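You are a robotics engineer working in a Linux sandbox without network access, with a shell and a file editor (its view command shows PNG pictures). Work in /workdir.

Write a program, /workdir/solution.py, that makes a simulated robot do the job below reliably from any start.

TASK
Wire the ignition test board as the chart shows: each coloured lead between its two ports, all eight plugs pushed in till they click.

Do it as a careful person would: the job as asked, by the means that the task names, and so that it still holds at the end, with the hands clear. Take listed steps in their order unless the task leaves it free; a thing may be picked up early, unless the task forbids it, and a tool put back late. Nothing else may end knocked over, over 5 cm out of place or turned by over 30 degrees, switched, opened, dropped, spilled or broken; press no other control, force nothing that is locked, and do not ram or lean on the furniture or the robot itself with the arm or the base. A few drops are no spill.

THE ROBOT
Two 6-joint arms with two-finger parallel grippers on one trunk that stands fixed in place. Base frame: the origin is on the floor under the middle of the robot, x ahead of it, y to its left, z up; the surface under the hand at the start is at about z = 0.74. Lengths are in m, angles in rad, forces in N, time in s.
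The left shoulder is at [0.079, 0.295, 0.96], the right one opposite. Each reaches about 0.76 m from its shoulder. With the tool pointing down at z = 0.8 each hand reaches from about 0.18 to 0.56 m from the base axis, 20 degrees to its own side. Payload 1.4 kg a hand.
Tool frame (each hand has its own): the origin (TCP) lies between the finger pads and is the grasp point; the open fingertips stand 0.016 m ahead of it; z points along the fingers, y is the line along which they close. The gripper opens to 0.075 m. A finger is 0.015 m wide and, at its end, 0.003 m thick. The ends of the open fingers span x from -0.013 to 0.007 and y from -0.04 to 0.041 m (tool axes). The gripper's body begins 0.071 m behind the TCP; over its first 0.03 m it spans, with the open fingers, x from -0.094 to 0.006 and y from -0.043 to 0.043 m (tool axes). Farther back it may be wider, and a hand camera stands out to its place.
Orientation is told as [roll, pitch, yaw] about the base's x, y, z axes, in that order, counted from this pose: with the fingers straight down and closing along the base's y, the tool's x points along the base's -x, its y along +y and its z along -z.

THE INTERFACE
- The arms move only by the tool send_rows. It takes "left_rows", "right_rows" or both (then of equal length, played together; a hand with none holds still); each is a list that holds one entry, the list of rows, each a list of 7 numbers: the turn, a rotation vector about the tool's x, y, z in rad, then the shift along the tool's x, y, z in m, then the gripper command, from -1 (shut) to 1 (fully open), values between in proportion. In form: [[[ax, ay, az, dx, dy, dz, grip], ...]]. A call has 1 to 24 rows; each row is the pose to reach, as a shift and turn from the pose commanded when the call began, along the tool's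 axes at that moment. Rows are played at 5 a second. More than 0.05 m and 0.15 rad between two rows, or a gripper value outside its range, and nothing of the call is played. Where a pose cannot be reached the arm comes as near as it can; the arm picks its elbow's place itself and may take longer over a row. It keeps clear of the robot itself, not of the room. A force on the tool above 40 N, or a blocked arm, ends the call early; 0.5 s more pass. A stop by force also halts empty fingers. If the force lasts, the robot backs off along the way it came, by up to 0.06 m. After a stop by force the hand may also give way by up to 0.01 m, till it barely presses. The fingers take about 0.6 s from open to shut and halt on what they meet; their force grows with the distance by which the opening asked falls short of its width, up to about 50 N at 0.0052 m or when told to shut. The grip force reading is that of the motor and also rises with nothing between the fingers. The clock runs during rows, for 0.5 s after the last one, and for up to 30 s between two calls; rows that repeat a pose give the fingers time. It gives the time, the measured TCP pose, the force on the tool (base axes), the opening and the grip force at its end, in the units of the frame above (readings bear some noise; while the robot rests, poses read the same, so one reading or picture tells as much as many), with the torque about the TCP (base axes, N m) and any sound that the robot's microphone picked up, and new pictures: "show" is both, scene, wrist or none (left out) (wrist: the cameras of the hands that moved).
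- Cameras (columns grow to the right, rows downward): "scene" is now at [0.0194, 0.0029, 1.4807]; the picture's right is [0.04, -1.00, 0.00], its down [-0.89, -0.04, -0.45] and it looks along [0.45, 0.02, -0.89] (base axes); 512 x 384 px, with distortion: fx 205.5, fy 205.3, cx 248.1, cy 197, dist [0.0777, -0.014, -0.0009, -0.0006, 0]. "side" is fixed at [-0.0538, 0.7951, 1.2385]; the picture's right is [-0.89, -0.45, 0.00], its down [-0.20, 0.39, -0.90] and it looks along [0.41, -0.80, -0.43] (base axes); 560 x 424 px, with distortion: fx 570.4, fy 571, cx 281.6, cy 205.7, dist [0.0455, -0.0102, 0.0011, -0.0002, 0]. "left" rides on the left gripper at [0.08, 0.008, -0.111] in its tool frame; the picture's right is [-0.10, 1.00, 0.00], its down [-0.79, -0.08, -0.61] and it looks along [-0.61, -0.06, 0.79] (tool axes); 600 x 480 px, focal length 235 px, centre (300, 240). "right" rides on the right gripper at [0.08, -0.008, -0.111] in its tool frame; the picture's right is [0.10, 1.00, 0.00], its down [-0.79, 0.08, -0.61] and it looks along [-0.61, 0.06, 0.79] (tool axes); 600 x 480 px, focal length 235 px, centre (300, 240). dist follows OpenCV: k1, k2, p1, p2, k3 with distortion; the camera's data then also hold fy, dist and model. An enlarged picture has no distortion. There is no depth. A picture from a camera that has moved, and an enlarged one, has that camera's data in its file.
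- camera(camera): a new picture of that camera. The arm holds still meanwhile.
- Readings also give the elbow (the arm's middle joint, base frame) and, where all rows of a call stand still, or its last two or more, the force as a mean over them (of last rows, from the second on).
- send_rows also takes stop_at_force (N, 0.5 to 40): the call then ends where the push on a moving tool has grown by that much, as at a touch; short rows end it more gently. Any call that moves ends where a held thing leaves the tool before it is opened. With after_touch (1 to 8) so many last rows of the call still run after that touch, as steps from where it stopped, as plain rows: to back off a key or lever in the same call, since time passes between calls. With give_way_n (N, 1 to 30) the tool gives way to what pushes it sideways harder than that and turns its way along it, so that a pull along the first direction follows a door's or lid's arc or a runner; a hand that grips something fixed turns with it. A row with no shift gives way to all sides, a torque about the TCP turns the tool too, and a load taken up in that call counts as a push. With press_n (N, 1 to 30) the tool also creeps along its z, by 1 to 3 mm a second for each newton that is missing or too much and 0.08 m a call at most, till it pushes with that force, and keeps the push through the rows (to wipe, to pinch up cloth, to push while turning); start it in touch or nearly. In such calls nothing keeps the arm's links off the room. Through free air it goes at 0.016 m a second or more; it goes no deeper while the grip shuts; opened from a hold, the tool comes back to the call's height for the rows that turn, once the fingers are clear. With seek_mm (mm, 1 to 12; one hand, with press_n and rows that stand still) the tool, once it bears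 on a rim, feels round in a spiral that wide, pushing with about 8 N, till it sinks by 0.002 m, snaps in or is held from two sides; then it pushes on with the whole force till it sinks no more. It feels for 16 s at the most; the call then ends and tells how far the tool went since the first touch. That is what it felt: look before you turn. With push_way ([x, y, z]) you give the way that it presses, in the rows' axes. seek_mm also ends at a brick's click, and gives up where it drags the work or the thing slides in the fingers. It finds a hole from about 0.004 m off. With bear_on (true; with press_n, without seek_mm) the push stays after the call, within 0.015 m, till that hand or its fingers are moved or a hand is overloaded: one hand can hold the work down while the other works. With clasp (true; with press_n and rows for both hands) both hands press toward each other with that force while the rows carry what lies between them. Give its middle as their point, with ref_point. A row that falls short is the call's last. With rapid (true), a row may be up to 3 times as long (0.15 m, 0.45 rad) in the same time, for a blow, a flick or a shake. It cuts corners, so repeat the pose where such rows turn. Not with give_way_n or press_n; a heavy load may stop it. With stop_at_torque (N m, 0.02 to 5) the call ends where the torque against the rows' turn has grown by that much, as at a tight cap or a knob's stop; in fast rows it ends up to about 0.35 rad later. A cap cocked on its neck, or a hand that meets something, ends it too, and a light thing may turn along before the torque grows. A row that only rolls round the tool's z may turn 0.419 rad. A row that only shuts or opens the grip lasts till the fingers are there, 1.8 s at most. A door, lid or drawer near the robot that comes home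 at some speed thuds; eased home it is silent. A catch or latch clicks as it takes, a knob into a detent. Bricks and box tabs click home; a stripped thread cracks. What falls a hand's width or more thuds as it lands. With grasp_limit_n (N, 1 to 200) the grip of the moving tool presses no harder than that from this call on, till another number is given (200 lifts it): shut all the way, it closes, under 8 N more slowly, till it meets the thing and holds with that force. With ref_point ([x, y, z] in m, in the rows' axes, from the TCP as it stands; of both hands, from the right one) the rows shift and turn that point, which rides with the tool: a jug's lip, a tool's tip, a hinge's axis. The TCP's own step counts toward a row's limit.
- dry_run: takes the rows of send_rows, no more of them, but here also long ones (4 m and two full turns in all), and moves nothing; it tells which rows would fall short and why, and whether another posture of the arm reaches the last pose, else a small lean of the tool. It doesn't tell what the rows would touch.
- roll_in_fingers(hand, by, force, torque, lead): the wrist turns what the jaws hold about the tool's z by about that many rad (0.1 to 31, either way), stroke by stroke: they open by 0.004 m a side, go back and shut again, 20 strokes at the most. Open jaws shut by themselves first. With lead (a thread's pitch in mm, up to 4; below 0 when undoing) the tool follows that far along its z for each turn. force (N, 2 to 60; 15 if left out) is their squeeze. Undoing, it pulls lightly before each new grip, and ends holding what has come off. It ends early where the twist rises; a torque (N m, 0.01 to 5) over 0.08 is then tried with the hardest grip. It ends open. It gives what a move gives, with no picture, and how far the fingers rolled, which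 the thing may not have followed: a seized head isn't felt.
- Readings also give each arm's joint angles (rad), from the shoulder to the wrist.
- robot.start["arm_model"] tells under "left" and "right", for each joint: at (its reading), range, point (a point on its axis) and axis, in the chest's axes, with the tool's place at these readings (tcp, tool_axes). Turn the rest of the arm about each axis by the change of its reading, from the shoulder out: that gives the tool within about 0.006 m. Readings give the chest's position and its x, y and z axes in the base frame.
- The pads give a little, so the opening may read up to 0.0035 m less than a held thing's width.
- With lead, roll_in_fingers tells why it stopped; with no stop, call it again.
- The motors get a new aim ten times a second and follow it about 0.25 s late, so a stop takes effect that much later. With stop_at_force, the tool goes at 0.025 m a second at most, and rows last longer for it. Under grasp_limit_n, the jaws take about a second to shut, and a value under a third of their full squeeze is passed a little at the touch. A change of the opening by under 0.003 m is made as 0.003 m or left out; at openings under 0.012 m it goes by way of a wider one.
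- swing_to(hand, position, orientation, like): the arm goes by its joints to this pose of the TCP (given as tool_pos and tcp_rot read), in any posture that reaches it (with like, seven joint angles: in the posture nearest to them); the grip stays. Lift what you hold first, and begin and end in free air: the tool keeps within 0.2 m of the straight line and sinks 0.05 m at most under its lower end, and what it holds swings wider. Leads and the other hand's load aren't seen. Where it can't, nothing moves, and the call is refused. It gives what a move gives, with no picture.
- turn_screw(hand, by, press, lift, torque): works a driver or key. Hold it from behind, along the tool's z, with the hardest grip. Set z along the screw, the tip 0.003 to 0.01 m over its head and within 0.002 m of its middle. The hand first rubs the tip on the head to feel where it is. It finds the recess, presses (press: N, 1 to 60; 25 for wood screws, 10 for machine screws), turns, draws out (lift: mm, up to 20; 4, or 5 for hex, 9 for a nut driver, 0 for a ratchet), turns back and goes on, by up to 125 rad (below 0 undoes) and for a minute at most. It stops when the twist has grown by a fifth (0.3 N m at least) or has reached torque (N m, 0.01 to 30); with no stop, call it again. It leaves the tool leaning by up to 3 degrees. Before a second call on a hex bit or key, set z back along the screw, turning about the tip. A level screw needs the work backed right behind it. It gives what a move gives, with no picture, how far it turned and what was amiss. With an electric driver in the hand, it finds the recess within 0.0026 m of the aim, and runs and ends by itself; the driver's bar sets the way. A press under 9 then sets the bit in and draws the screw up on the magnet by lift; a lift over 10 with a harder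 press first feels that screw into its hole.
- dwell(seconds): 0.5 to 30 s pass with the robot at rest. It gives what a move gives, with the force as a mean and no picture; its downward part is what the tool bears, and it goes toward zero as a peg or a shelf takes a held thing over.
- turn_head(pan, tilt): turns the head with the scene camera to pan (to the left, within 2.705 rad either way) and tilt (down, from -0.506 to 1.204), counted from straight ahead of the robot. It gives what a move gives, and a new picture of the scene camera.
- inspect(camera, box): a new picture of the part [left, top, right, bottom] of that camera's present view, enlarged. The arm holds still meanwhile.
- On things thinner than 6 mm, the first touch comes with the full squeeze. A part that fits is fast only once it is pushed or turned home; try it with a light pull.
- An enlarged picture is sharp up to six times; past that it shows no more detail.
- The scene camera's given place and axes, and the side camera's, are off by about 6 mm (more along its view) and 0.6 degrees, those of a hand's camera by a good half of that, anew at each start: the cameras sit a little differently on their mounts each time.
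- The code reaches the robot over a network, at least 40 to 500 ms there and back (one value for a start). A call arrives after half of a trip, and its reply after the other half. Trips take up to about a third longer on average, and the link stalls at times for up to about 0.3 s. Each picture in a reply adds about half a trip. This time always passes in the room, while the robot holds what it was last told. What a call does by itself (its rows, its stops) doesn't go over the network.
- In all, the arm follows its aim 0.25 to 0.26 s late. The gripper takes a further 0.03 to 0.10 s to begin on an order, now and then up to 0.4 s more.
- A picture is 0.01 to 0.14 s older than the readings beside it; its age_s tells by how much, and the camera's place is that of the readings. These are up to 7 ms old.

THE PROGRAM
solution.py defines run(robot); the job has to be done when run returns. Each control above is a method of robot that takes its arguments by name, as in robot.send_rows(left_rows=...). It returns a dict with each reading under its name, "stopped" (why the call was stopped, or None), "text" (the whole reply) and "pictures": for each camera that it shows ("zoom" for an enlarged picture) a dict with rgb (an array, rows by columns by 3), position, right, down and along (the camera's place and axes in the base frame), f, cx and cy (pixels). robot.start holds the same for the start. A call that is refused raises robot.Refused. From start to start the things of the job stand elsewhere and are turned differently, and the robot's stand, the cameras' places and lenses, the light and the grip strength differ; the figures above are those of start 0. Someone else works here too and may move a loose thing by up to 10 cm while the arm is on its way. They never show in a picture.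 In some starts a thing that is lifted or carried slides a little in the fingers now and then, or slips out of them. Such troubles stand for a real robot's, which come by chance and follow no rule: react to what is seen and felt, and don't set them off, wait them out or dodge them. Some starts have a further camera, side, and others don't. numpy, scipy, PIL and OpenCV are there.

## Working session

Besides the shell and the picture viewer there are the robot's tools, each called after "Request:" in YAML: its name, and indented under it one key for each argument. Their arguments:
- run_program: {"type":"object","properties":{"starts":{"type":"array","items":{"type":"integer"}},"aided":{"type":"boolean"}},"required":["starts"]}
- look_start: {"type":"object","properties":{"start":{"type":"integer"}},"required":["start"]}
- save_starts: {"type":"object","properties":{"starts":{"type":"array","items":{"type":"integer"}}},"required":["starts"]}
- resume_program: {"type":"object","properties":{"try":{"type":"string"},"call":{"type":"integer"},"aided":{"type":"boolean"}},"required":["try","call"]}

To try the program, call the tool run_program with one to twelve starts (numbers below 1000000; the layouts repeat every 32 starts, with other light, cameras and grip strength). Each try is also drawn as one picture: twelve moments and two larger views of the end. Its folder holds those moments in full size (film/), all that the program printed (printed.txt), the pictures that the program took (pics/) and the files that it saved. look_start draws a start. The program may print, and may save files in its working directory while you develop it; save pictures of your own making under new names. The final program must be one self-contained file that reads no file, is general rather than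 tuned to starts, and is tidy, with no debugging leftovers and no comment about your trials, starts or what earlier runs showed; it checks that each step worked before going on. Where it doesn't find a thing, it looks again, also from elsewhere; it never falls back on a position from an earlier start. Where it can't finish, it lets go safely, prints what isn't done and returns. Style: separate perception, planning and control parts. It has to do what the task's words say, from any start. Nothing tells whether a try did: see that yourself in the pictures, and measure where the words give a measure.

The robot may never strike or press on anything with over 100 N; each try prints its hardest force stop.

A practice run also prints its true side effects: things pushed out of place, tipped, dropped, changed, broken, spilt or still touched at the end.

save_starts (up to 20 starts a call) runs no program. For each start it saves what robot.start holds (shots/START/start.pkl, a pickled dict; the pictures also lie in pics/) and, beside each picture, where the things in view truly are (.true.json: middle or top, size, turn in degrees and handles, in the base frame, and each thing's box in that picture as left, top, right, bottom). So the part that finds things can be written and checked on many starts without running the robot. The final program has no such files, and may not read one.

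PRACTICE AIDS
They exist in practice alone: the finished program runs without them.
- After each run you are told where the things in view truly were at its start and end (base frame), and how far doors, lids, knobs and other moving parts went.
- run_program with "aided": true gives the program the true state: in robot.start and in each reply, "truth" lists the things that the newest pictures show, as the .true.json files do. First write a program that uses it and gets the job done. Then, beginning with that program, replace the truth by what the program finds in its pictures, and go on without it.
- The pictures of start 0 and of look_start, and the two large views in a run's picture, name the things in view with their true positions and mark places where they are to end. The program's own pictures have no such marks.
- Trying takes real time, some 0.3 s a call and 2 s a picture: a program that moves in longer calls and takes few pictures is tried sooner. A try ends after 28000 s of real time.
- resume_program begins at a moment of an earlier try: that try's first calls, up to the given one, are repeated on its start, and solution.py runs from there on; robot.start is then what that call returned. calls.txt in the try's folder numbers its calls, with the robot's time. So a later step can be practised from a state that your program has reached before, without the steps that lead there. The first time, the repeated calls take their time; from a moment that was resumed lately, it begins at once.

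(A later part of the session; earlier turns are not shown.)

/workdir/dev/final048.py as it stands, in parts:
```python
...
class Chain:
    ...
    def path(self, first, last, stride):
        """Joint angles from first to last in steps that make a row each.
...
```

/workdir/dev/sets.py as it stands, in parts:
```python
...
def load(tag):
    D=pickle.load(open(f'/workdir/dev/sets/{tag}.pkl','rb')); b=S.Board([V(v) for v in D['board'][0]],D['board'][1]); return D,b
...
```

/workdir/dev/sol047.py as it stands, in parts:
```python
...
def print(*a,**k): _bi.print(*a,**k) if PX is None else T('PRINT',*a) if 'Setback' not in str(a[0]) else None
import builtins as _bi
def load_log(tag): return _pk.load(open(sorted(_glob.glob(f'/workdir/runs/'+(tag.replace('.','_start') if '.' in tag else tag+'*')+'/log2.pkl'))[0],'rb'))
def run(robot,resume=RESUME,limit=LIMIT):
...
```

View /workdir/dev/out.png

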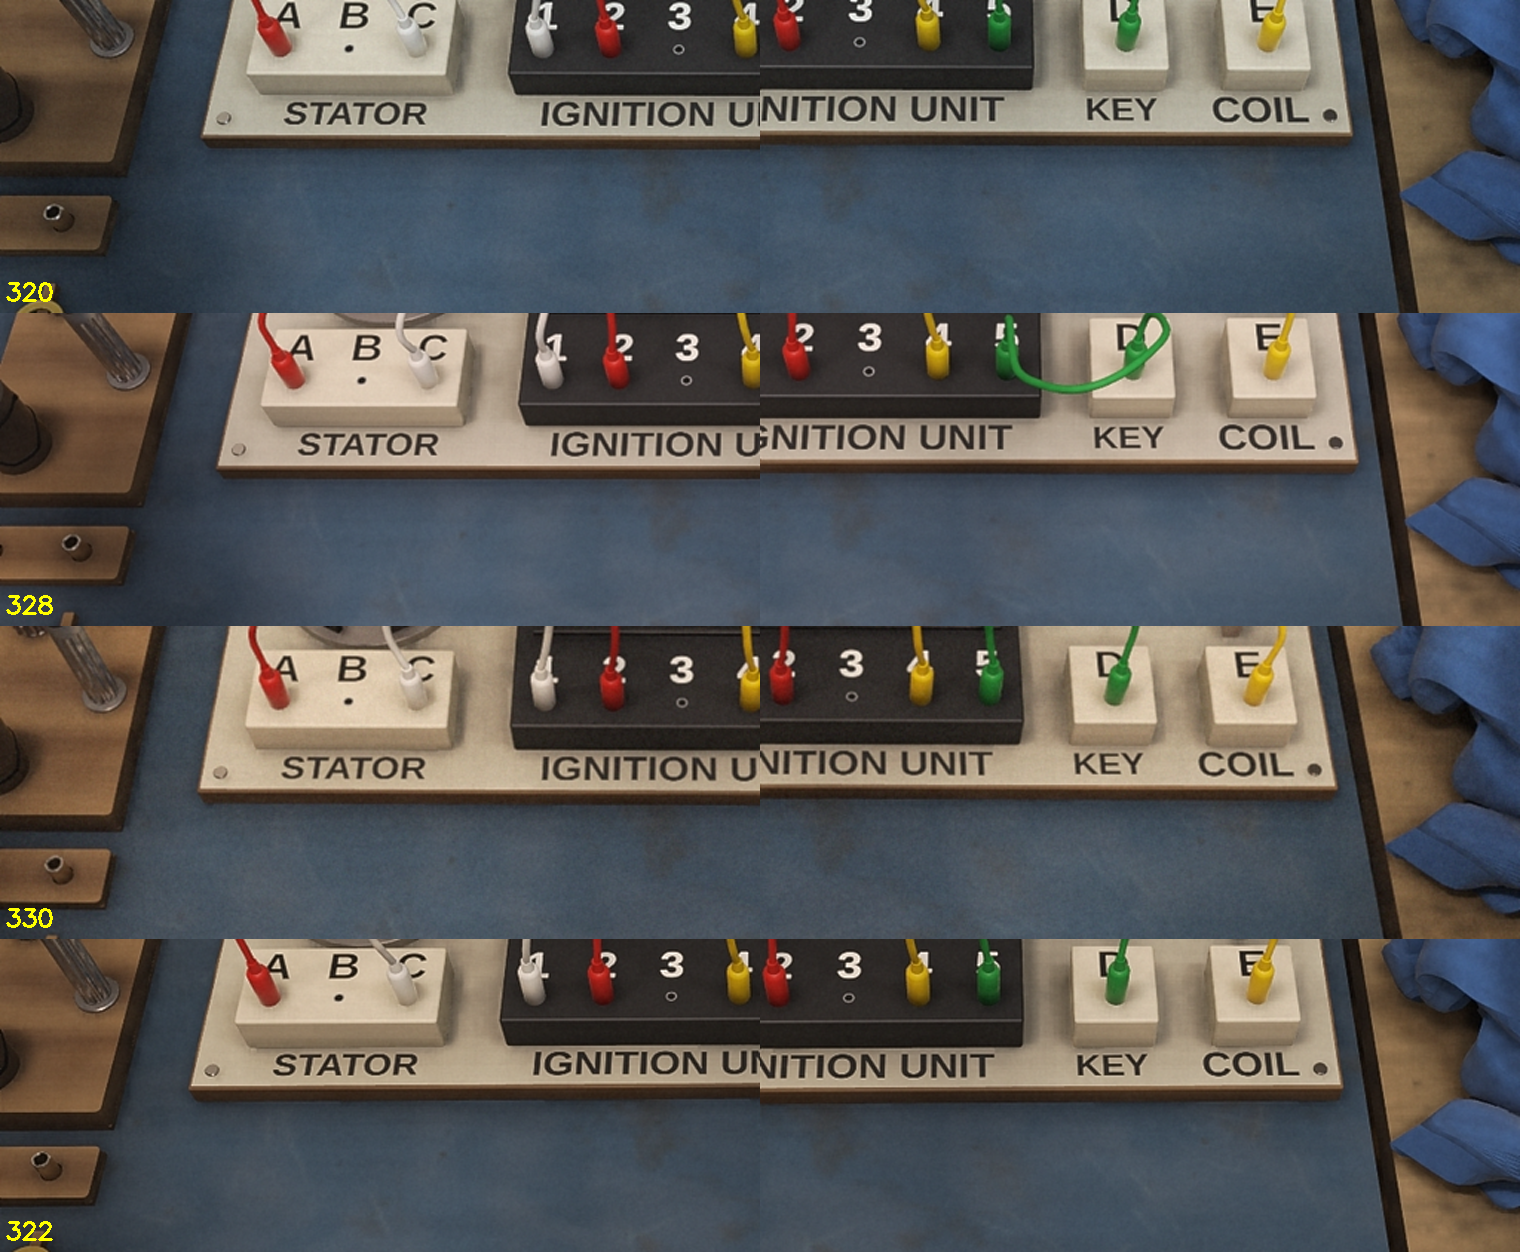

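Request:
run_program:
  starts: [332,333,334,335,336,337,338,339,340,341]

```text
start 332: the program ran to its end; ended at 476 s after 396 calls; force stops 0; side effects: none; picture: runs/049_start332/film.png
truly, at the start (base frame, m): red lead middle [0.363, 0.132, 0.742]; red bullet plug middle [0.374, 0.331, 0.746], turned -2.0 degrees; red bullet plug middle [0.353, -0.067, 0.746], turned 177.0 degrees; white lead middle [0.378, 0.114, 0.744]; white bullet plug middle [0.306, 0.253, 0.746], turned -145.0 degrees; white bullet plug middle [0.415, -0.04, 0.746], turned 10.0 degrees; yellow lead middle [0.423, 0.032, 0.742]; yellow bullet plug middle [0.424, 0.231, 0.746], turned 176.0 degrees; yellow bullet plug middle [0.423, -0.167, 0.746], turned 176.0 degrees; green lead middle [0.46, 0.032, 0.742]; green bullet plug middle [0.464, 0.191, 0.746], turned 0.0 degrees; green bullet plug middle [0.455, -0.127, 0.746], turned 10.0 degrees; thrust washer middle [0.382, 0.4, 0.748], turned 90.0 degrees; case dowel middle [0.44, 0.4, 0.754], turned 90.0 degrees; countershaft middle [0.55, 0.395, 0.795], turned 90.0 degrees; shift drum middle [0.5, 0.445, 0.791], turned 90.0 degrees
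truly, at the end (base frame, m): red lead middle [0.545, 0.19, 0.885]; red bullet plug middle [0.533, 0.288, 0.786], turned -174.0 degrees; red bullet plug middle [0.533, 0.103, 0.786], turned -68.0 degrees; white lead middle [0.546, 0.165, 0.871]; white bullet plug middle [0.533, 0.212, 0.786], turned -158.0 degrees; white bullet plug middle [0.533, 0.141, 0.786], turned -71.0 degrees; yellow lead middle [0.547, -0.056, 0.883]; yellow bullet plug middle [0.533, 0.027, 0.786], turned -102.0 degrees; yellow bullet plug middle [0.533, -0.157, 0.786], turned 4.0 degrees; green lead middle [0.543, -0.035, 0.873]; green bullet plug middle [0.533, -0.011, 0.786], turned -117.0 degrees; green bullet plug middle [0.533, -0.08, 0.786], turned 22.0 degrees; thrust washer middle [0.382, 0.45, 0.748], turned 90.0 degrees; thrust washer middle [0.382, 0.4, 0.748], turned 90.0 degrees; shift drum middle [0.5, 0.445, 0.791], turned 90.0 degrees; case dowel middle [0.44, 0.45, 0.754], turned 90.0 degrees
All eight plugs have clicked into their ports.

start 333: the program ran to its end; ended at 562 s after 339 calls; force stops 0; side effects: none; picture: runs/049_start333/film.png
truly, at the start (base frame, m): red lead middle [0.34, -0.015, 0.742]; red bullet plug middle [0.341, 0.184, 0.746], turned 8.0 degrees; red bullet plug middle [0.338, -0.214, 0.746], turned 179.0 degrees; white lead middle [0.379, 0.072, 0.742]; white bullet plug middle [0.383, 0.231, 0.746], turned 177.0 degrees; white bullet plug middle [0.376, -0.087, 0.746], turned 5.0 degrees; yellow lead middle [0.399, 0.014, 0.742]; yellow bullet plug middle [0.424, 0.212, 0.746], turned 171.0 degrees; yellow bullet plug middle [0.375, -0.183, 0.746], turned 155.0 degrees; green lead middle [0.459, 0.025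, 0.742]; green bullet plug middle [0.46, 0.184, 0.746], turned 1.0 degrees; green bullet plug middle [0.459, -0.134, 0.746], turned 11.0 degrees; thrust washer middle [0.382, 0.35, 0.748], turned 90.0 degrees; case dowel middle [0.44, 0.35, 0.754], turned 90.0 degrees; thrust washer middle [0.382, 0.4, 0.748], turned 90.0 degrees; countershaft middle [0.55, 0.345, 0.795], turned 90.0 degrees
truly, at the end (base frame, m): red lead middle [0.549, 0.14, 0.885]; red bullet plug middle [0.533, 0.238, 0.786], turned 178.0 degrees; red bullet plug middle [0.533, 0.053, 0.786], turned -76.0 degrees; white lead middle [0.554, 0.107, 0.859]; white bullet plug middle [0.533, 0.162, 0.786], turned 174.0 degrees; white bullet plug middle [0.533, 0.091, 0.786], turned -61.0 degrees; yellow lead middle [0.549, -0.106, 0.882]; yellow bullet plug middle [0.533, -0.023, 0.786], turned -99.0 degrees; yellow bullet plug middle [0.533, -0.207, 0.786], turned 3.0 degrees; green lead middle [0.544, -0.086, 0.873]; green bullet plug middle [0.533, -0.061, 0.786], turned -101.0 degrees; green bullet plug middle [0.533, -0.13, 0.786], turned 3.0 degrees; shift drum middle [0.5, 0.395, 0.791], turned 90.0 degrees; thrust washer middle [0.382, 0.4, 0.748], turned 90.0 degrees; blue work t-shirt middle [0.518, -0.407, 0.783], its own corners (two of the hem, then the upper outer ends) [[0.635, -0.441, 0.742], [0.565, -0.3, 0.742], [0.514, -0.329, 0.749], [0.543, -0.449, 0.741]], the middle of its top edge [0.451, -0.303, 0.745], 12% lying open; case dowel middle [0.44, 0.4, 0.754], turned 90.0 degrees
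All eight plugs have clicked into their ports.

start 334: the program ran to its end; ended at 430 s after 319 calls; force stops 0; side effects: none; picture: runs/049_start334/film.png
truly, at the start (base frame, m): red lead middle [0.37, 0.076, 0.742]; red bullet plug middle [0.385, 0.274, 0.746], turned 0.0 degrees; red bullet plug middle [0.354, -0.123, 0.746], turned 174.0 degrees; white lead middle [0.39, -0.054, 0.744]; white bullet plug middle [0.414, 0.103, 0.746], turned 162.0 degrees; white bullet plug middle [0.387, -0.213, 0.746], turned 3.0 degrees; yellow lead middle [0.405, 0.006, 0.743]; yellow bullet plug middle [0.37, 0.201, 0.746], turned -179.0 degrees; yellow bullet plug middle [0.424, -0.192, 0.746], turned 8.0 degrees; green lead middle [0.458, 0.005, 0.742]; green bullet plug middle [0.458, 0.164, 0.746], turned 1.0 degrees; green bullet plug middle [0.458, -0.154, 0.746], turned 7.0 degrees; thrust washer middle [0.382, 0.35, 0.748], turned 90.0 degrees; case dowel middle [0.44, 0.35, 0.754], turned 90.0 degrees; thrust washer middle [0.382, 0.4, 0.748], turned 90.0 degrees; countershaft middle [0.55, 0.345, 0.795], turned 90.0 degrees
truly, at the end (base frame, m): red lead middle [0.545, 0.139, 0.885]; red bullet plug middle [0.533, 0.238, 0.786], turned -179.0 degrees; red bullet plug middle [0.533, 0.053, 0.786], turned -80.0 degrees; white lead middle [0.541, 0.118, 0.873]; white bullet plug middle [0.533, 0.162, 0.786], turned -157.0 degrees; white bullet plug middle [0.533, 0.091, 0.786], turned -69.0 degrees; yellow lead middle [0.547, -0.108, 0.883]; yellow bullet plug middle [0.533, -0.023, 0.786], turned -100.0 degrees; yellow bullet plug middle [0.533, -0.207, 0.786], turned -1.0 degrees; green lead middle [0.543, -0.085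, 0.873]; green bullet plug middle [0.533, -0.061, 0.786], turned -95.0 degrees; green bullet plug middle [0.533, -0.13, 0.786], turned 3.0 degrees; thrust washer middle [0.382, 0.4, 0.748], turned 90.0 degrees; shift drum middle [0.5, 0.395, 0.791], turned 90.0 degrees; case dowel middle [0.44, 0.4, 0.754], turned 90.0 degrees; thrust washer middle [0.382, 0.35, 0.748], turned 90.0 degrees
All eight plugs have clicked into their ports.

start 335: the program ran to its end; ended at 456 s after 342 calls; force stops 0; side effects: none; picture: runs/049_start335/film.png
truly, at the start (base frame, m): red lead middle [0.304, 0.034, 0.743]; red bullet plug middle [0.346, 0.227, 0.746], turned -7.0 degrees; red bullet plug middle [0.295, -0.16, 0.746], turned -172.0 degrees; white lead middle [0.317, -0.05, 0.744]; white bullet plug middle [0.314, 0.109, 0.746], turned 11.0 degrees; white bullet plug middle [0.319, -0.209, 0.746], turned 178.0 degrees; yellow lead middle [0.311, -0.011, 0.742]; yellow bullet plug middle [0.293, 0.183, 0.746], turned 170.0 degrees; yellow bullet plug middle [0.354, -0.202, 0.746], turned -176.0 degrees; green lead middle [0.396, -0.003, 0.742]; green bullet plug middle [0.39, 0.156, 0.746], turned 3.0 degrees; green bullet plug middle [0.402, -0.162, 0.746], turned 14.0 degrees; thrust washer middle [0.332, 0.3, 0.748], turned 90.0 degrees; blue work t-shirt middle [0.468, -0.457, 0.783], its own corners (two of the hem, then the upper outer ends) [[0.585, -0.491, 0.742], [0.515, -0.35, 0.742], [0.464, -0.379, 0.749], [0.493, -0.499, 0.741]], the middle of its top edge [0.401, -0.353, 0.745], 12% lying open; case dowel middle [0.39, 0.3, 0.754], turned 90.0 degrees; countershaft middle [0.5, 0.295, 0.795], turned 90.0 degrees
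truly, at the end (base frame, m): red lead middle [0.488, 0.092, 0.886]; red bullet plug middle [0.483, 0.188, 0.786], turned 157.0 degrees; red bullet plug middle [0.483, 0.003, 0.786], turned -95.0 degrees; white lead middle [0.498, 0.064, 0.872]; white bullet plug middle [0.483, 0.112, 0.786], turned 145.0 degrees; white bullet plug middle [0.483, 0.041, 0.786], turned -31.0 degrees; yellow lead middle [0.511, -0.155, 0.875]; yellow bullet plug middle [0.483, -0.073, 0.786], turned -110.0 degrees; yellow bullet plug middle [0.483, -0.257, 0.786], turned 3.0 degrees; green lead middle [0.488, -0.142, 0.875]; green bullet plug middle [0.483, -0.111, 0.786], turned -100.0 degrees; green bullet plug middle [0.483, -0.18, 0.786], turned 9.0 degrees; blue work t-shirt middle [0.468, -0.457, 0.783], its own corners (two of the hem, then the upper outer ends) [[0.585, -0.491, 0.742], [0.515, -0.35, 0.742], [0.464, -0.379, 0.749], [0.493, -0.499, 0.741]], the middle of its top edge [0.401, -0.353, 0.745], 12% lying open; shift drum middle [0.45, 0.345, 0.791], turned 90.0 degrees; case dowel middle [0.39, 0.35, 0.754], turned 90.0 degrees; purple marked gear middle [0.32, 0.56, 0.748], turned 90.0 degrees
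All eight plugs have clicked into their ports.

start 336: the program ran to its end; ended at 511 s after 449 calls; force stops 0; side effects: none; picture: runs/049_start336/film.png
truly, at the start (base frame, m): red lead middle [0.306, 0.036, 0.742]; red bullet plug middle [0.297, 0.235, 0.746], turned 11.0 degrees; red bullet plug middle [0.315, -0.163, 0.746], turned -178.0 degrees; white lead middle [0.336, 0.094, 0.742]; white bullet plug middle [0.336, 0.252, 0.746], turned 178.0 degrees; white bullet plug middle [0.336, -0.066, 0.746], turned 7.0 degrees; yellow lead middle [0.374, 0.092, 0.742]; yellow bullet plug middle [0.375, 0.291, 0.746], turned 177.0 degrees; yellow bullet plug middle [0.373, -0.107, 0.746], turned 161.0 degrees; green lead middle [0.407, 0.031, 0.742]; green bullet plug middle [0.405, 0.19, 0.746], turned 2.0 degrees; green bullet plug middle [0.41, -0.128, 0.746], turned 13.0 degrees; thrust washer middle [0.332, 0.4, 0.748], turned 90.0 degrees; case dowel middle [0.39, 0.4, 0.754], turned 90.0 degrees; countershaft middle [0.5, 0.395, 0.795], turned 90.0 degrees; shift drum middle [0.45, 0.445, 0.791], turned 90.0 degrees
truly, at the end (base frame, m): red lead middle [0.492, 0.194, 0.886]; red bullet plug middle [0.483, 0.288, 0.786], turned 176.0 degrees; red bullet plug middle [0.483, 0.103, 0.786], turned -65.0 degrees; white lead middle [0.489, 0.17, 0.874]; white bullet plug middle [0.483, 0.212, 0.786], turned 175.0 degrees; white bullet plug middle [0.483, 0.141, 0.786], turned -25.0 degrees; yellow lead middle [0.501, -0.066, 0.884]; yellow bullet plug middle [0.483, 0.027, 0.786], turned 160.0 degrees; yellow bullet plug middle [0.483, -0.157, 0.786], turned -4.0 degrees; green lead middle [0.456, -0.074, 0.81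]; green bullet plug middle [0.536, -0.036, 0.76], turned -90.0 degrees; green bullet plug middle [0.483, -0.08, 0.786], turned 26.0 degrees; shift drum middle [0.45, 0.445, 0.791], turned 90.0 degrees; case dowel middle [0.39, 0.45, 0.754], turned 90.0 degrees; thrust washer middle [0.332, 0.45, 0.748], turned 90.0 degrees; case dowel middle [0.39, 0.4, 0.754], turned 90.0 degrees
Setback: lost sight of the green plug
Setback: no loose plug was seen within reach
Setback: no loose plug was seen within reach
Setback: no loose plug was seen within reach
Setback: no loose plug was seen within reach
Setback: no loose plug was seen within reach
Not done: green plug in port 5

start 337: the program ran to its end; ended at 810 s after 485 calls; force stops 0; side effects: none; picture: runs/049_start337/film.png
truly, at the start (base frame, m): red lead middle [0.305, -0.007, 0.742]; red bullet plug middle [0.317, 0.192, 0.746], turned 5.0 degrees; red bullet plug middle [0.293, -0.206, 0.746], turned 176.0 degrees; white lead middle [0.324, -0.032, 0.742]; white bullet plug middle [0.325, 0.127, 0.746], turned 178.0 degrees; white bullet plug middle [0.324, -0.191, 0.746], turned 6.0 degrees; yellow lead middle [0.357, -0.007, 0.742]; yellow bullet plug middle [0.351, 0.192, 0.746], turned 180.0 degrees; yellow bullet plug middle [0.363, -0.206, 0.746], turned 163.0 degrees; green lead middle [0.401, -0.062, 0.742]; green bullet plug middle [0.403, 0.097, 0.746], turned 1.0 degrees; green bullet plug middle [0.4, -0.221, 0.746], turned 11.0 degrees; thrust washer middle [0.332, 0.3, 0.748], turned 90.0 degrees; case dowel middle [0.39, 0.3, 0.754], turned 90.0 degrees; thrust washer middle [0.332, 0.35, 0.748], turned 90.0 degrees; countershaft middle [0.5, 0.295, 0.795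], turned 90.0 degrees
truly, at the end (base frame, m): red lead middle [0.498, 0.088, 0.884]; red bullet plug middle [0.483, 0.188, 0.786], turned 179.0 degrees; red bullet plug middle [0.483, 0.003, 0.786], turned -81.0 degrees; white lead middle [0.493, 0.065, 0.872]; white bullet plug middle [0.483, 0.112, 0.786], turned -170.0 degrees; white bullet plug middle [0.483, 0.041, 0.786], turned -44.0 degrees; yellow lead middle [0.507, -0.155, 0.878]; yellow bullet plug middle [0.483, -0.073, 0.786], turned -99.0 degrees; yellow bullet plug middle [0.483, -0.257, 0.786], turned -2.0 degrees; green lead middle [0.492, -0.133, 0.873]; green bullet plug middle [0.483, -0.111, 0.786], turned -107.0 degrees; green bullet plug middle [0.483, -0.18, 0.786], turned 6.0 degrees; blue work t-shirt middle [0.468, -0.457, 0.783], its own corners (two of the hem, then the upper outer ends) [[0.585, -0.491, 0.742], [0.515, -0.35, 0.742], [0.464, -0.379, 0.749], [0.493, -0.499, 0.741]], the middle of its top edge [0.401, -0.353, 0.745], 12% lying open; shift drum middle [0.45, 0.345, 0.791], turned 90.0 degrees; case dowel middle [0.39, 0.35, 0.754], turned 90.0 degrees; thrust washer middle [0.332, 0.35, 0.748], turned 90.0 degrees
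All eight plugs have clicked into their ports.

start 338: the program ran to its end; ended at 1724 s after 1055 calls; force stops 0; side effects: none; picture: runs/049_start338/film.png
truly, at the start (base frame, m): red lead middle [0.304, 0.023, 0.742]; red bullet plug middle [0.304, 0.222, 0.746], turned 8.0 degrees; red bullet plug middle [0.303, -0.176, 0.746], turned 179.0 degrees; white lead middle [0.34, 0.01, 0.742]; white bullet plug middle [0.341, 0.169, 0.746], turned 178.0 degrees; white bullet plug middle [0.34, -0.149, 0.746], turned 7.0 degrees; yellow lead middle [0.371, 0.054, 0.742]; yellow bullet plug middle [0.373, 0.253, 0.746], turned 177.0 degrees; yellow bullet plug middle [0.369, -0.145, 0.746], turned 160.0 degrees; green lead middle [0.414, -0.035, 0.742]; green bullet plug middle [0.411, 0.124, 0.746], turned 2.0 degrees; green bullet plug middle [0.418, -0.194, 0.746], turned 13.0 degrees; case dowel middle [0.39, 0.35, 0.754], turned 90.0 degrees; thrust washer middle [0.332, 0.35, 0.748], turned 90.0 degrees; countershaft middle [0.5, 0.345, 0.795], turned 90.0 degrees; shift drum middle [0.45, 0.395, 0.791], turned 90.0 degrees
truly, at the end (base frame, m): red lead middle [0.43, 0.175, 0.794]; red bullet plug middle [0.286, 0.274, 0.746], turned -111.0 degrees; red bullet plug middle [0.483, 0.053, 0.786], turned 22.0 degrees; white lead middle [0.479, 0.139, 0.872]; white bullet plug middle [0.483, 0.162, 0.786], turned -70.0 degrees; white bullet plug middle [0.483, 0.091, 0.786], turned 2.0 degrees; yellow lead middle [0.506, -0.106, 0.879]; yellow bullet plug middle [0.483, -0.023, 0.786], turned -100.0 degrees; yellow bullet plug middle [0.483, -0.207, 0.786], turned 4.0 degrees; green lead middle [0.5, -0.085, 0.871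]; green bullet plug middle [0.483, -0.061, 0.786], turned -98.0 degrees; green bullet plug middle [0.483, -0.13, 0.786], turned -20.0 degrees; blue work t-shirt middle [0.468, -0.407, 0.783], its own corners (two of the hem, then the upper outer ends) [[0.585, -0.441, 0.742], [0.515, -0.3, 0.742], [0.464, -0.329, 0.749], [0.493, -0.449, 0.741]], the middle of its top edge [0.401, -0.303, 0.745], 12% lying open; shift drum middle [0.45, 0.395, 0.791], turned 90.0 degrees; case dowel middle [0.39, 0.4, 0.754], turned 90.0 degrees; thrust washer middle [0.332, 0.4, 0.748], turned 90.0 degrees
Setback: the left hand does not hold a plug
Setback: the left hand does not hold a plug
Setback: the left hand does not hold a plug
Setback: the left hand does not hold a plug
Setback: the left hand does not hold a plug
Setback: the plug is not to be seen in the hand
Setback: the left hand does not hold a plug
Setback: the left hand does not hold a plug
Setback: the left hand does not hold a plug
Setback: the left hand does not hold a plug
Setback: the left hand does not hold a plug
Setback: the plug is not to be seen in the hand
Setback: the left hand does not hold a plug
Setback: the left hand does not hold a plug
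Setback: the left hand does not hold a plug
Setback: the left hand does not hold a plug
Setback: the plug is not to be seen in the hand
Setback: the left hand does not hold a plug
Setback: the left hand does not hold a plug
Setback: the left hand does not hold a plug
Setback: the left hand does not hold a plug
Setback: the left hand does not hold a plug
Setback: the left hand does not hold a plug
Setback: the left hand does not hold a plug
Setback: the left hand does not hold a plug
Setback: the left hand does not hold a plug
Setback: the left hand does not hold a plug
Not done: red plug in port A

start 339: the program ran to its end; ended at 583 s after 395 calls; force stops 0; side effects: none; picture: runs/049_start339/film.png
truly, at the start (base frame, m): red lead middle [0.341, 0.004, 0.742]; red bullet plug middle [0.34, 0.203, 0.746], turned 9.0 degrees; red bullet plug middle [0.34, -0.195, 0.746], turned 179.0 degrees; white lead middle [0.373, 0.14, 0.742]; white bullet plug middle [0.349, 0.297, 0.746], turned -173.0 degrees; white bullet plug middle [0.398, -0.017, 0.746], turned 16.0 degrees; yellow lead middle [0.413, 0.005, 0.742]; yellow bullet plug middle [0.412, 0.204, 0.746], turned 178.0 degrees; yellow bullet plug middle [0.415, -0.194, 0.746], turned 162.0 degrees; green lead middle [0.448, -0.007, 0.742]; green bullet plug middle [0.447, 0.152, 0.746], turned 2.0 degrees; green bullet plug middle [0.449, -0.166, 0.746], turned 12.0 degrees; thrust washer middle [0.382, 0.35, 0.748], turned 90.0 degrees; case dowel middle [0.44, 0.35, 0.754], turned 90.0 degrees; thrust washer middle [0.382, 0.4, 0.748], turned 90.0 degrees; case dowel middle [0.44, 0.4, 0.754], turned 90.0 degrees
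truly, at the end (base frame, m): red lead middle [0.541, 0.14, 0.886]; red bullet plug middle [0.533, 0.238, 0.786], turned 175.0 degrees; red bullet plug middle [0.533, 0.053, 0.786], turned -52.0 degrees; white lead middle [0.552, 0.107, 0.861]; white bullet plug middle [0.533, 0.162, 0.786], turned -179.0 degrees; white bullet plug middle [0.533, 0.091, 0.786], turned -37.0 degrees; yellow lead middle [0.549, -0.105, 0.882]; yellow bullet plug middle [0.533, -0.023, 0.786], turned -101.0 degrees; yellow bullet plug middle [0.533, -0.207, 0.786], turned 5.0 degrees; green lead middle [0.543, -0.086, 0.873]; green bullet plug middle [0.533, -0.061, 0.786], turned -98.0 degrees; green bullet plug middle [0.533, -0.13, 0.786], turned 7.0 degrees; shift drum middle [0.5, 0.395, 0.791], turned 90.0 degrees; thrust washer middle [0.382, 0.4, 0.748], turned 90.0 degrees; blue work t-shirt middle [0.519, -0.407, 0.783], its own corners (two of the hem, then the upper outer ends) [[0.635, -0.441, 0.742], [0.565, -0.299, 0.742], [0.514, -0.329, 0.749], [0.543, -0.449, 0.741]], the middle of its top edge [0.451, -0.303, 0.745], 12% lying open; case dowel middle [0.44, 0.4, 0.754], turned 90.0 degrees
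All eight plugs have clicked into their ports.

start 340: the program ran to its end; ended at 479 s after 375 calls; force stops 0; side effects: none; picture: runs/049_start340/film.png
truly, at the start (base frame, m): red lead middle [0.359, 0.101, 0.742]; red bullet plug middle [0.363, 0.3, 0.746], turned 7.0 degrees; red bullet plug middle [0.354, -0.098, 0.746], turned 178.0 degrees; white lead middle [0.385, 0.065, 0.742]; white bullet plug middle [0.388, 0.224, 0.746], turned 177.0 degrees; white bullet plug middle [0.383, -0.094, 0.746], turned 6.0 degrees; yellow lead middle [0.429, 0.108, 0.742]; yellow bullet plug middle [0.439, 0.307, 0.746], turned 175.0 degrees; yellow bullet plug middle [0.42, -0.091, 0.746], turned 157.0 degrees; green lead middle [0.448, -0.016, 0.742]; green bullet plug middle [0.436, 0.143, 0.746], turned 5.0 degrees; green bullet plug middle [0.459, -0.174, 0.746], turned 16.0 degrees; thrust washer middle [0.382, 0.4, 0.748], turned 90.0 degrees; case dowel middle [0.44, 0.4, 0.754], turned 90.0 degrees; countershaft middle [0.55, 0.395, 0.795], turned 90.0 degrees; shift drum middle [0.5, 0.445, 0.791], turned 90.0 degrees
truly, at the end (base frame, m): red lead middle [0.547, 0.19, 0.885]; red bullet plug middle [0.533, 0.288, 0.786], turned -178.0 degrees; red bullet plug middle [0.533, 0.103, 0.786], turned -64.0 degrees; white lead middle [0.543, 0.167, 0.873]; white bullet plug middle [0.533, 0.212, 0.786], turned 176.0 degrees; white bullet plug middle [0.533, 0.141, 0.786], turned -64.0 degrees; yellow lead middle [0.549, -0.056, 0.883]; yellow bullet plug middle [0.533, 0.027, 0.786], turned -100.0 degrees; yellow bullet plug middle [0.533, -0.157, 0.786], turned 16.0 degrees; green lead middle [0.539, -0.044, 0.876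]; green bullet plug middle [0.533, -0.011, 0.786], turned 170.0 degrees; green bullet plug middle [0.533, -0.08, 0.786], turned 25.0 degrees; shift drum middle [0.5, 0.445, 0.791], turned 90.0 degrees; thrust washer middle [0.382, 0.45, 0.748], turned 90.0 degrees; thrust washer middle [0.382, 0.4, 0.748], turned 90.0 degrees; case dowel middle [0.44, 0.4, 0.754], turned 90.0 degrees
All eight plugs have clicked into their ports.

start 341: the program ran to its end; ended at 380 s after 325 calls; force stops 0; side effects: none; picture: runs/049_start341/film.png
truly, at the start (base frame, m): red lead middle [0.256, 0.038, 0.742]; red bullet plug middle [0.251, 0.237, 0.746], turned 10.0 degrees; red bullet plug middle [0.26, -0.16, 0.746], turned -180.0 degrees; white lead middle [0.285, 0.115, 0.742]; white bullet plug middle [0.292, 0.273, 0.746], turned 176.0 degrees; white bullet plug middle [0.278, -0.044, 0.746], turned 5.0 degrees; yellow lead middle [0.323, 0.043, 0.742]; yellow bullet plug middle [0.328, 0.242, 0.746], turned 176.0 degrees; yellow bullet plug middle [0.318, -0.156, 0.746], turned 160.0 degrees; green lead middle [0.361, 0.071, 0.742]; green bullet plug middle [0.362, 0.23, 0.746], turned 1.0 degrees; green bullet plug middle [0.36, -0.088, 0.746], turned 11.0 degrees; countershaft middle [0.45, 0.395, 0.795], turned 90.0 degrees; case dowel middle [0.34, 0.4, 0.754], turned 90.0 degrees; thrust washer middle [0.282, 0.4, 0.748], turned 90.0 degrees; shift drum middle [0.4, 0.445, 0.791], turned 90.0 degrees
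truly, at the end (base frame, m): red lead middle [0.451, 0.192, 0.884]; red bullet plug middle [0.433, 0.288, 0.786], turned 166.0 degrees; red bullet plug middle [0.433, 0.103, 0.786], turned -19.0 degrees; white lead middle [0.45, 0.161, 0.87]; white bullet plug middle [0.433, 0.212, 0.786], turned 141.0 degrees; white bullet plug middle [0.433, 0.141, 0.786], turned -60.0 degrees; yellow lead middle [0.444, -0.061, 0.884]; yellow bullet plug middle [0.433, 0.027, 0.786], turned -141.0 degrees; yellow bullet plug middle [0.433, -0.157, 0.786], turned -34.0 degrees; green lead middle [0.446, -0.042, 0.874]; green bullet plug middle [0.433, -0.011, 0.786], turned -179.0 degrees; green bullet plug middle [0.433, -0.08, 0.786], turned 23.0 degrees; shift drum middle [0.4, 0.445, 0.791], turned 90.0 degrees; countershaft middle [0.45, 0.395, 0.795], turned 90.0 degrees; blue work t-shirt middle [0.419, -0.357, 0.783], its own corners (two of the hem, then the upper outer ends) [[0.535, -0.391, 0.742], [0.465, -0.249, 0.742], [0.414, -0.279, 0.749], [0.443, -0.399, 0.741]], the middle of its top edge [0.351, -0.253, 0.745], 12% lying open; case dowel middle [0.34, 0.45, 0.754], turned 90.0 degrees
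All eight plugs have clicked into their ports.
```

```bash
cd /workdir; cat > dev/sheet2.py <<'E'
import sys,glob,cv2,numpy as np,os
# sheet2.py RUNDIR cols w  n1 n2 ... (picture numbers)
d=glob.glob('/workdir/runs/'+sys.argv[1].replace('.','_start'))[0]; cols,w=int(sys.argv[2]),int(sys.argv[3]); ims=[]
for n in sys.argv[4:]:
    f=sorted(glob.glob(f'{d}/pics/{int(n):03d}_*.png'))
    if not f: continue
    i=cv2.resize(cv2.imread(f[0]),(w,int(w*.8)),interpolation=cv2.INTER_AREA); cv2.putText(i,os.path.basename(f[0])[:-4],(3,14),0,.5,(0,255,255),1); ims.append(i)
while len(ims)%cols: ims.append(ims[0]*0)
cv2.imwrite('/workdir/dev/out.png',np.vstack([np.hstack(ims[k:k+cols]) for k in range(0,len(ims),cols)]))
E
python3 - <<'E'
import glob,json,os
for s in (336,338):
    out=[]
    for f in sorted(glob.glob(f'/workdir/runs/049_start{s}/pics/*.json'),key=lambda f:int(os.path.basename(f).split('_')[0])):
        j=json.load(open(f)); n=os.path.basename(f)[:-5]
        if 'position' in j and j['position'][2]>1.3: out.append(n.split('_')[0])
    print(s,' '.join(out))
E
ls runs/049_start338/pics | grep png | sed -n 100,125p | tr '\n' ' '; sed -n 1,12p runs/049_start338/calls.txt
```

```text
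336 000 000 008 009 010 011 012 013 053 054 113 114 201 202 235 236 256 257 296 297 350 351 405 406 424 425 479 480 481 482 483 484 485 486 487 489
338 000 000 013 014 015 016 017 018 036 037 064 065 085 086 104 105 168 169 189 190 211 212 230 231 272 273 319 320 345 346 383 384 400 401 423 424 440 441 458 459 476 477 515 516 531 532 552 553 590 591 605 606 629 630 649 650 666 667 684 685 700 701 724 725 740 741 755 756 773 774 788 789 810 811 825 826 840 841 863 864 887 888 912 913 929 930 954 955 979 980 996 997 1020 1021 1038 1039 1062 1063 1100 1101
1108_zoom.png 1110_zoom.png 111_zoom.png 113_zoom.png 115_zoom.png 117_zoom.png 121_zoom.png 124_right.png 125_zoom.png 128_right.png 130_right.png 131_zoom.png 133_right.png 134_zoom.png 136_right.png 138_right.png 140_right.png 143_right.png 145_right.png 147_right.png 149_right.png 150_zoom.png 154_right.png 155_zoom.png 158_right.png 159_zoom.png 1 3.1 s send_rows
2 3.2 s inspect
3 4.9 s send_rows
4 5.0 s inspect
5 7.5 s send_rows
6 7.6 s inspect
7 10.7 s send_rows
8 10.8 s inspect
9 14.1 s send_rows
10 14.2 s inspect
11 15.6 s turn_head
12 16.0 s inspect
```

```bash
cd /workdir; python3 dev/sheet2.py 049.336 4 380 114 202 236 257 $(ls runs/049_start336/pics | grep png | cut -d_ -f1 | sort -n | awk '$1>202 && $1<235' | tail -8) 480 482 490 492; ls runs/049_start336/pics | grep png | sort -n | awk -F_ '$1>114 && $1<258 || $1>486' | tr '\n' ' '
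```

```text
118_right.png 119_zoom.png 121_zoom.png 123_zoom.png 125_zoom.png 129_zoom.png 134_right.png 135_zoom.png 137_right.png 138_zoom.png 140_right.png 142_right.png 143_zoom.png 146_right.png 147_zoom.png 148_zoom.png 150_right.png 152_right.png 153_zoom.png 155_right.png 156_zoom.png 159_right.png 161_right.png 162_zoom.png 164_right.png 166_right.png 167_zoom.png 169_right.png 170_zoom.png 173_right.png 175_right.png 177_right.png 178_zoom.png 180_right.png 183_right.png 184_zoom.png 187_right.png 188_zoom.png 192_right.png 193_zoom.png 196_right.png 197_zoom.png 201_zoom.png 202_zoom.png 206_right.png 207_zoom.png 208_zoom.png 210_right.png 211_zoom.png 212_zoom.png 215_right.png 216_zoom.png 217_zoom.png 219_right.png 220_zoom.png 221_zoom.png 223_right.png 224_zoom.png 226_zoom.png 229_zoom.png 231_zoom.png 233_zoom.png 235_zoom.png 236_zoom.png 239_left.png 241_left.png 243_left.png 245_left.png 247_left.png 248_zoom.png 251_left.png 256_zoom.png 257_zoom.png 487_zoom.png 489_zoom.png 
```

View /workdir/dev/out.png

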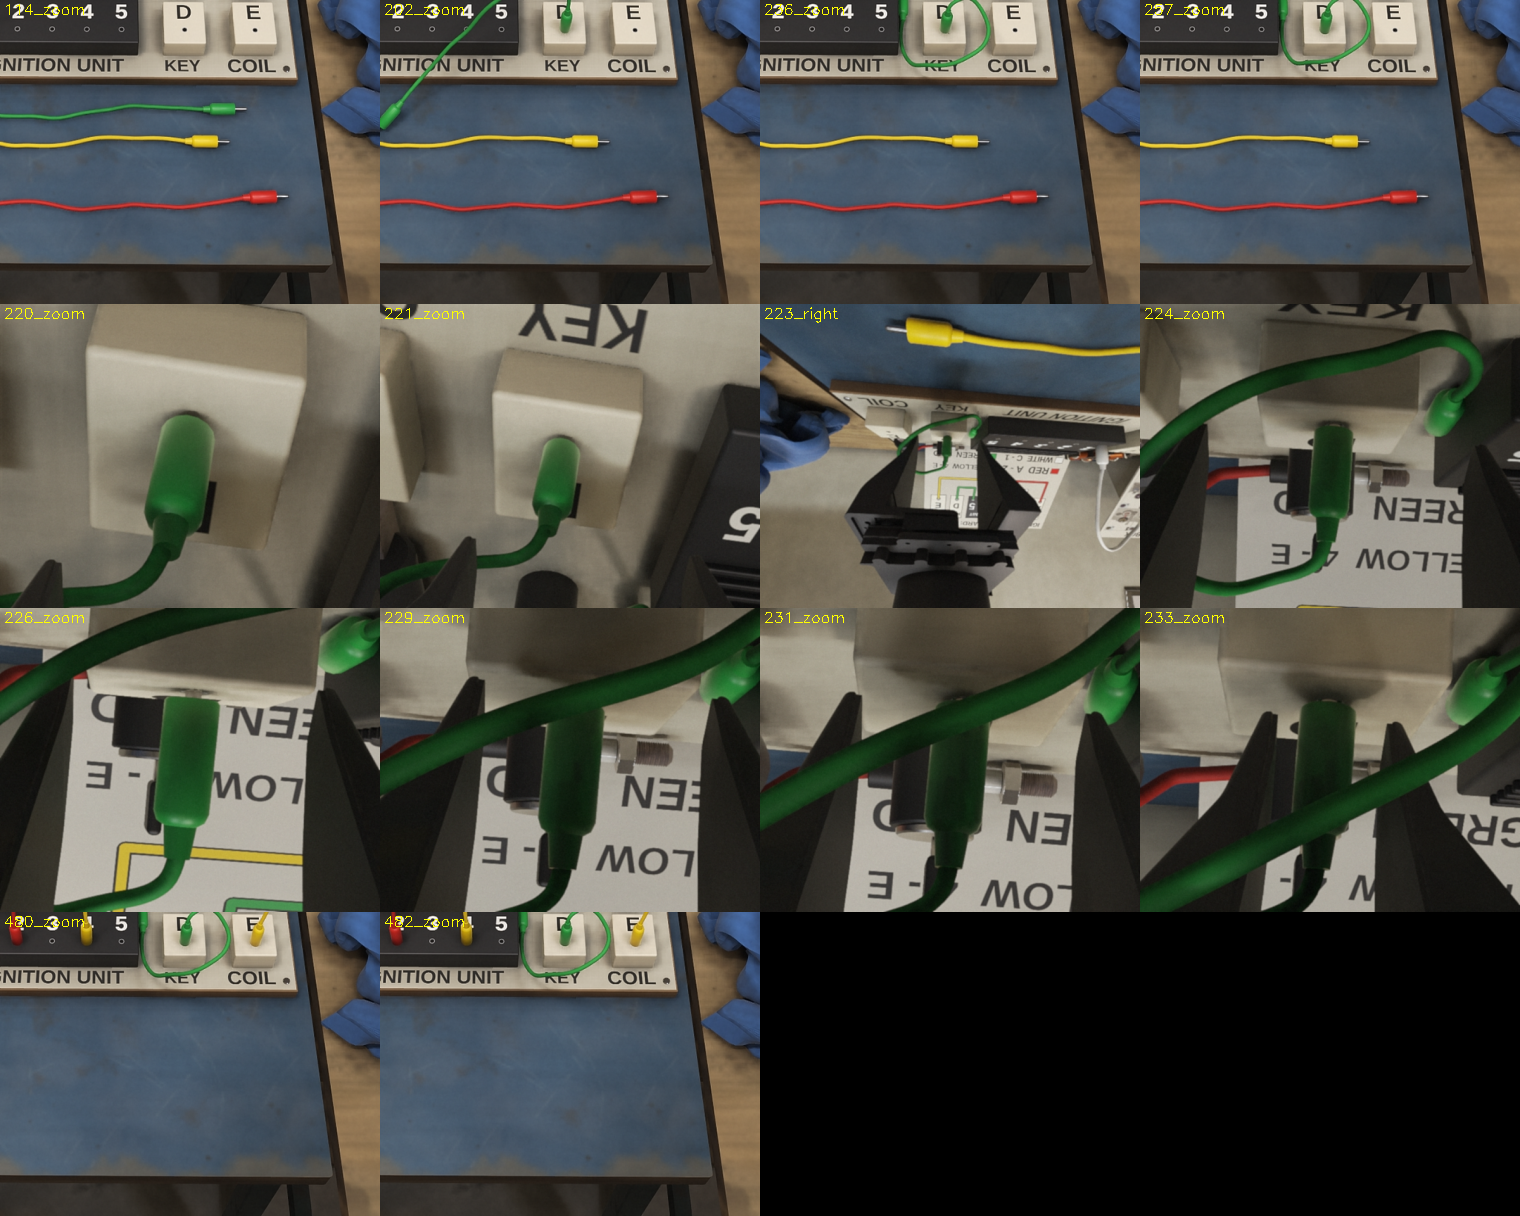

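```bash
cd /workdir; python3 dev/sheet2.py 049.336 4 380 196 201 202 206 207 208 210 211 215 216 219 235
```

```text
(no output)
```

View /workdir/dev/out.png

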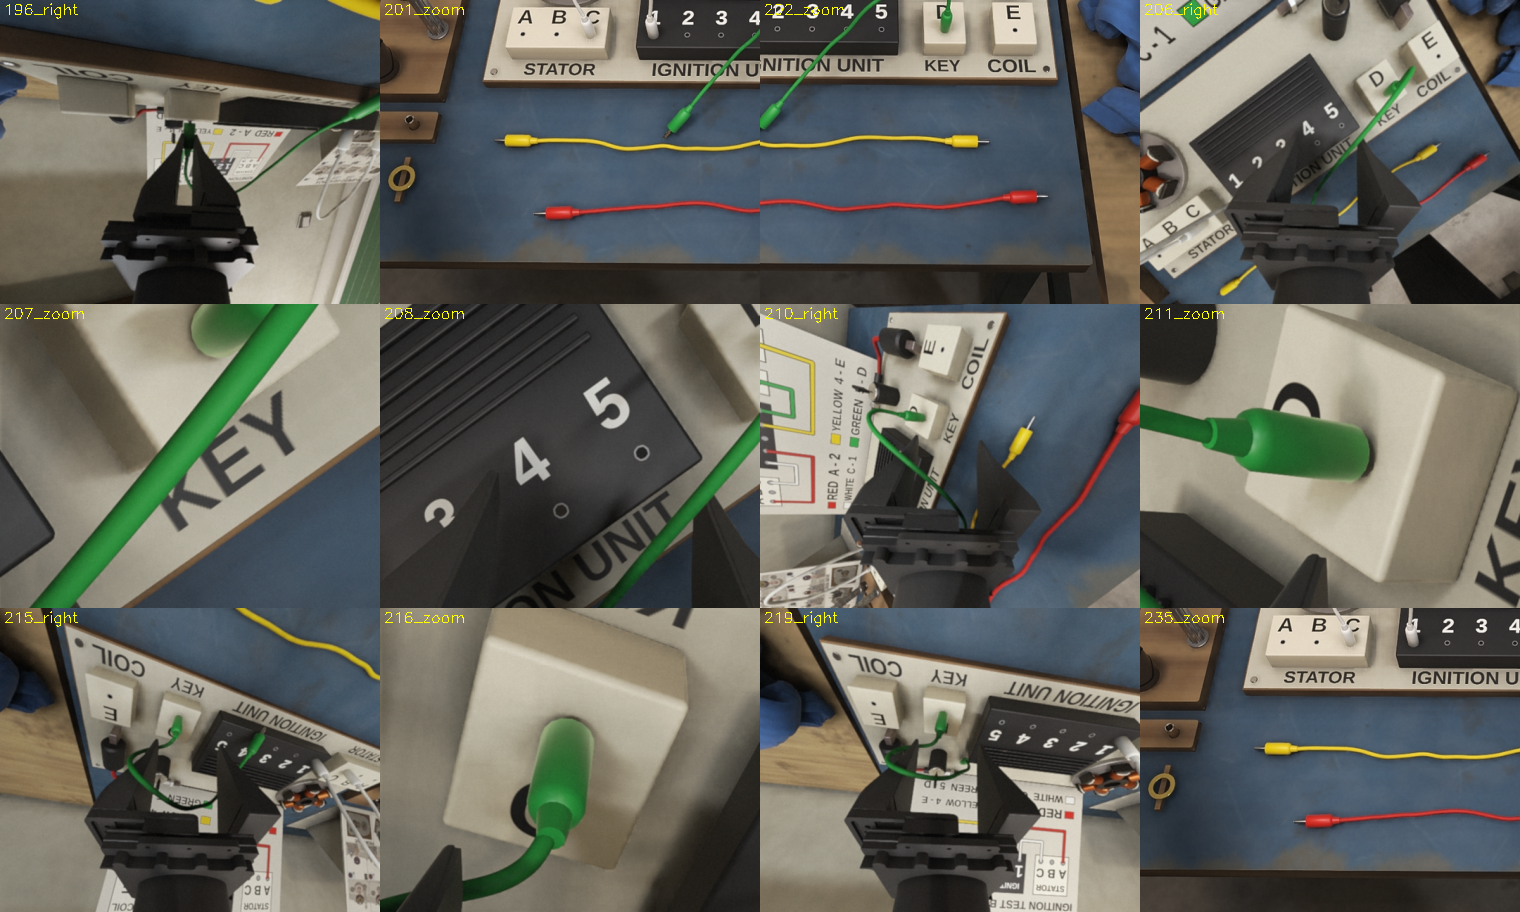

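```bash
cd /workdir; ls runs/049_start338/pics | grep png | sort -n | awk -F_ '$1>=383 && $1<=478 || $1>1060' | sed 's/.png//' | tr '\n' ' '; python3 dev/sheet2.py 049.338 5 300 383 400 423 440 458 476 515 531 552 590 605 629 700 840 1100
```

```text
383_zoom 384_zoom 387_left 388_zoom 390_zoom 393_zoom 395_zoom 400_zoom 401_zoom 403_left 404_zoom 406_zoom 408_zoom 411_zoom 414_zoom 416_left 423_zoom 424_zoom 427_left 428_zoom 430_zoom 432_zoom 434_zoom 440_zoom 441_zoom 445_left 446_zoom 448_zoom 450_zoom 452_zoom 458_zoom 459_zoom 462_left 463_zoom 465_zoom 468_zoom 470_zoom 476_zoom 477_zoom 1062_zoom 1063_zoom 1066_right 1067_zoom 1069_zoom 1071_zoom 1073_zoom 1076_zoom 1079_right 1080_zoom 1083_right 1085_right 1087_right 1088_zoom 1090_right 1092_right 1093_zoom 1096_right 1100_zoom 1101_zoom 1103_left 1104_zoom 1106_zoom 1108_zoom 1110_zoom 
```

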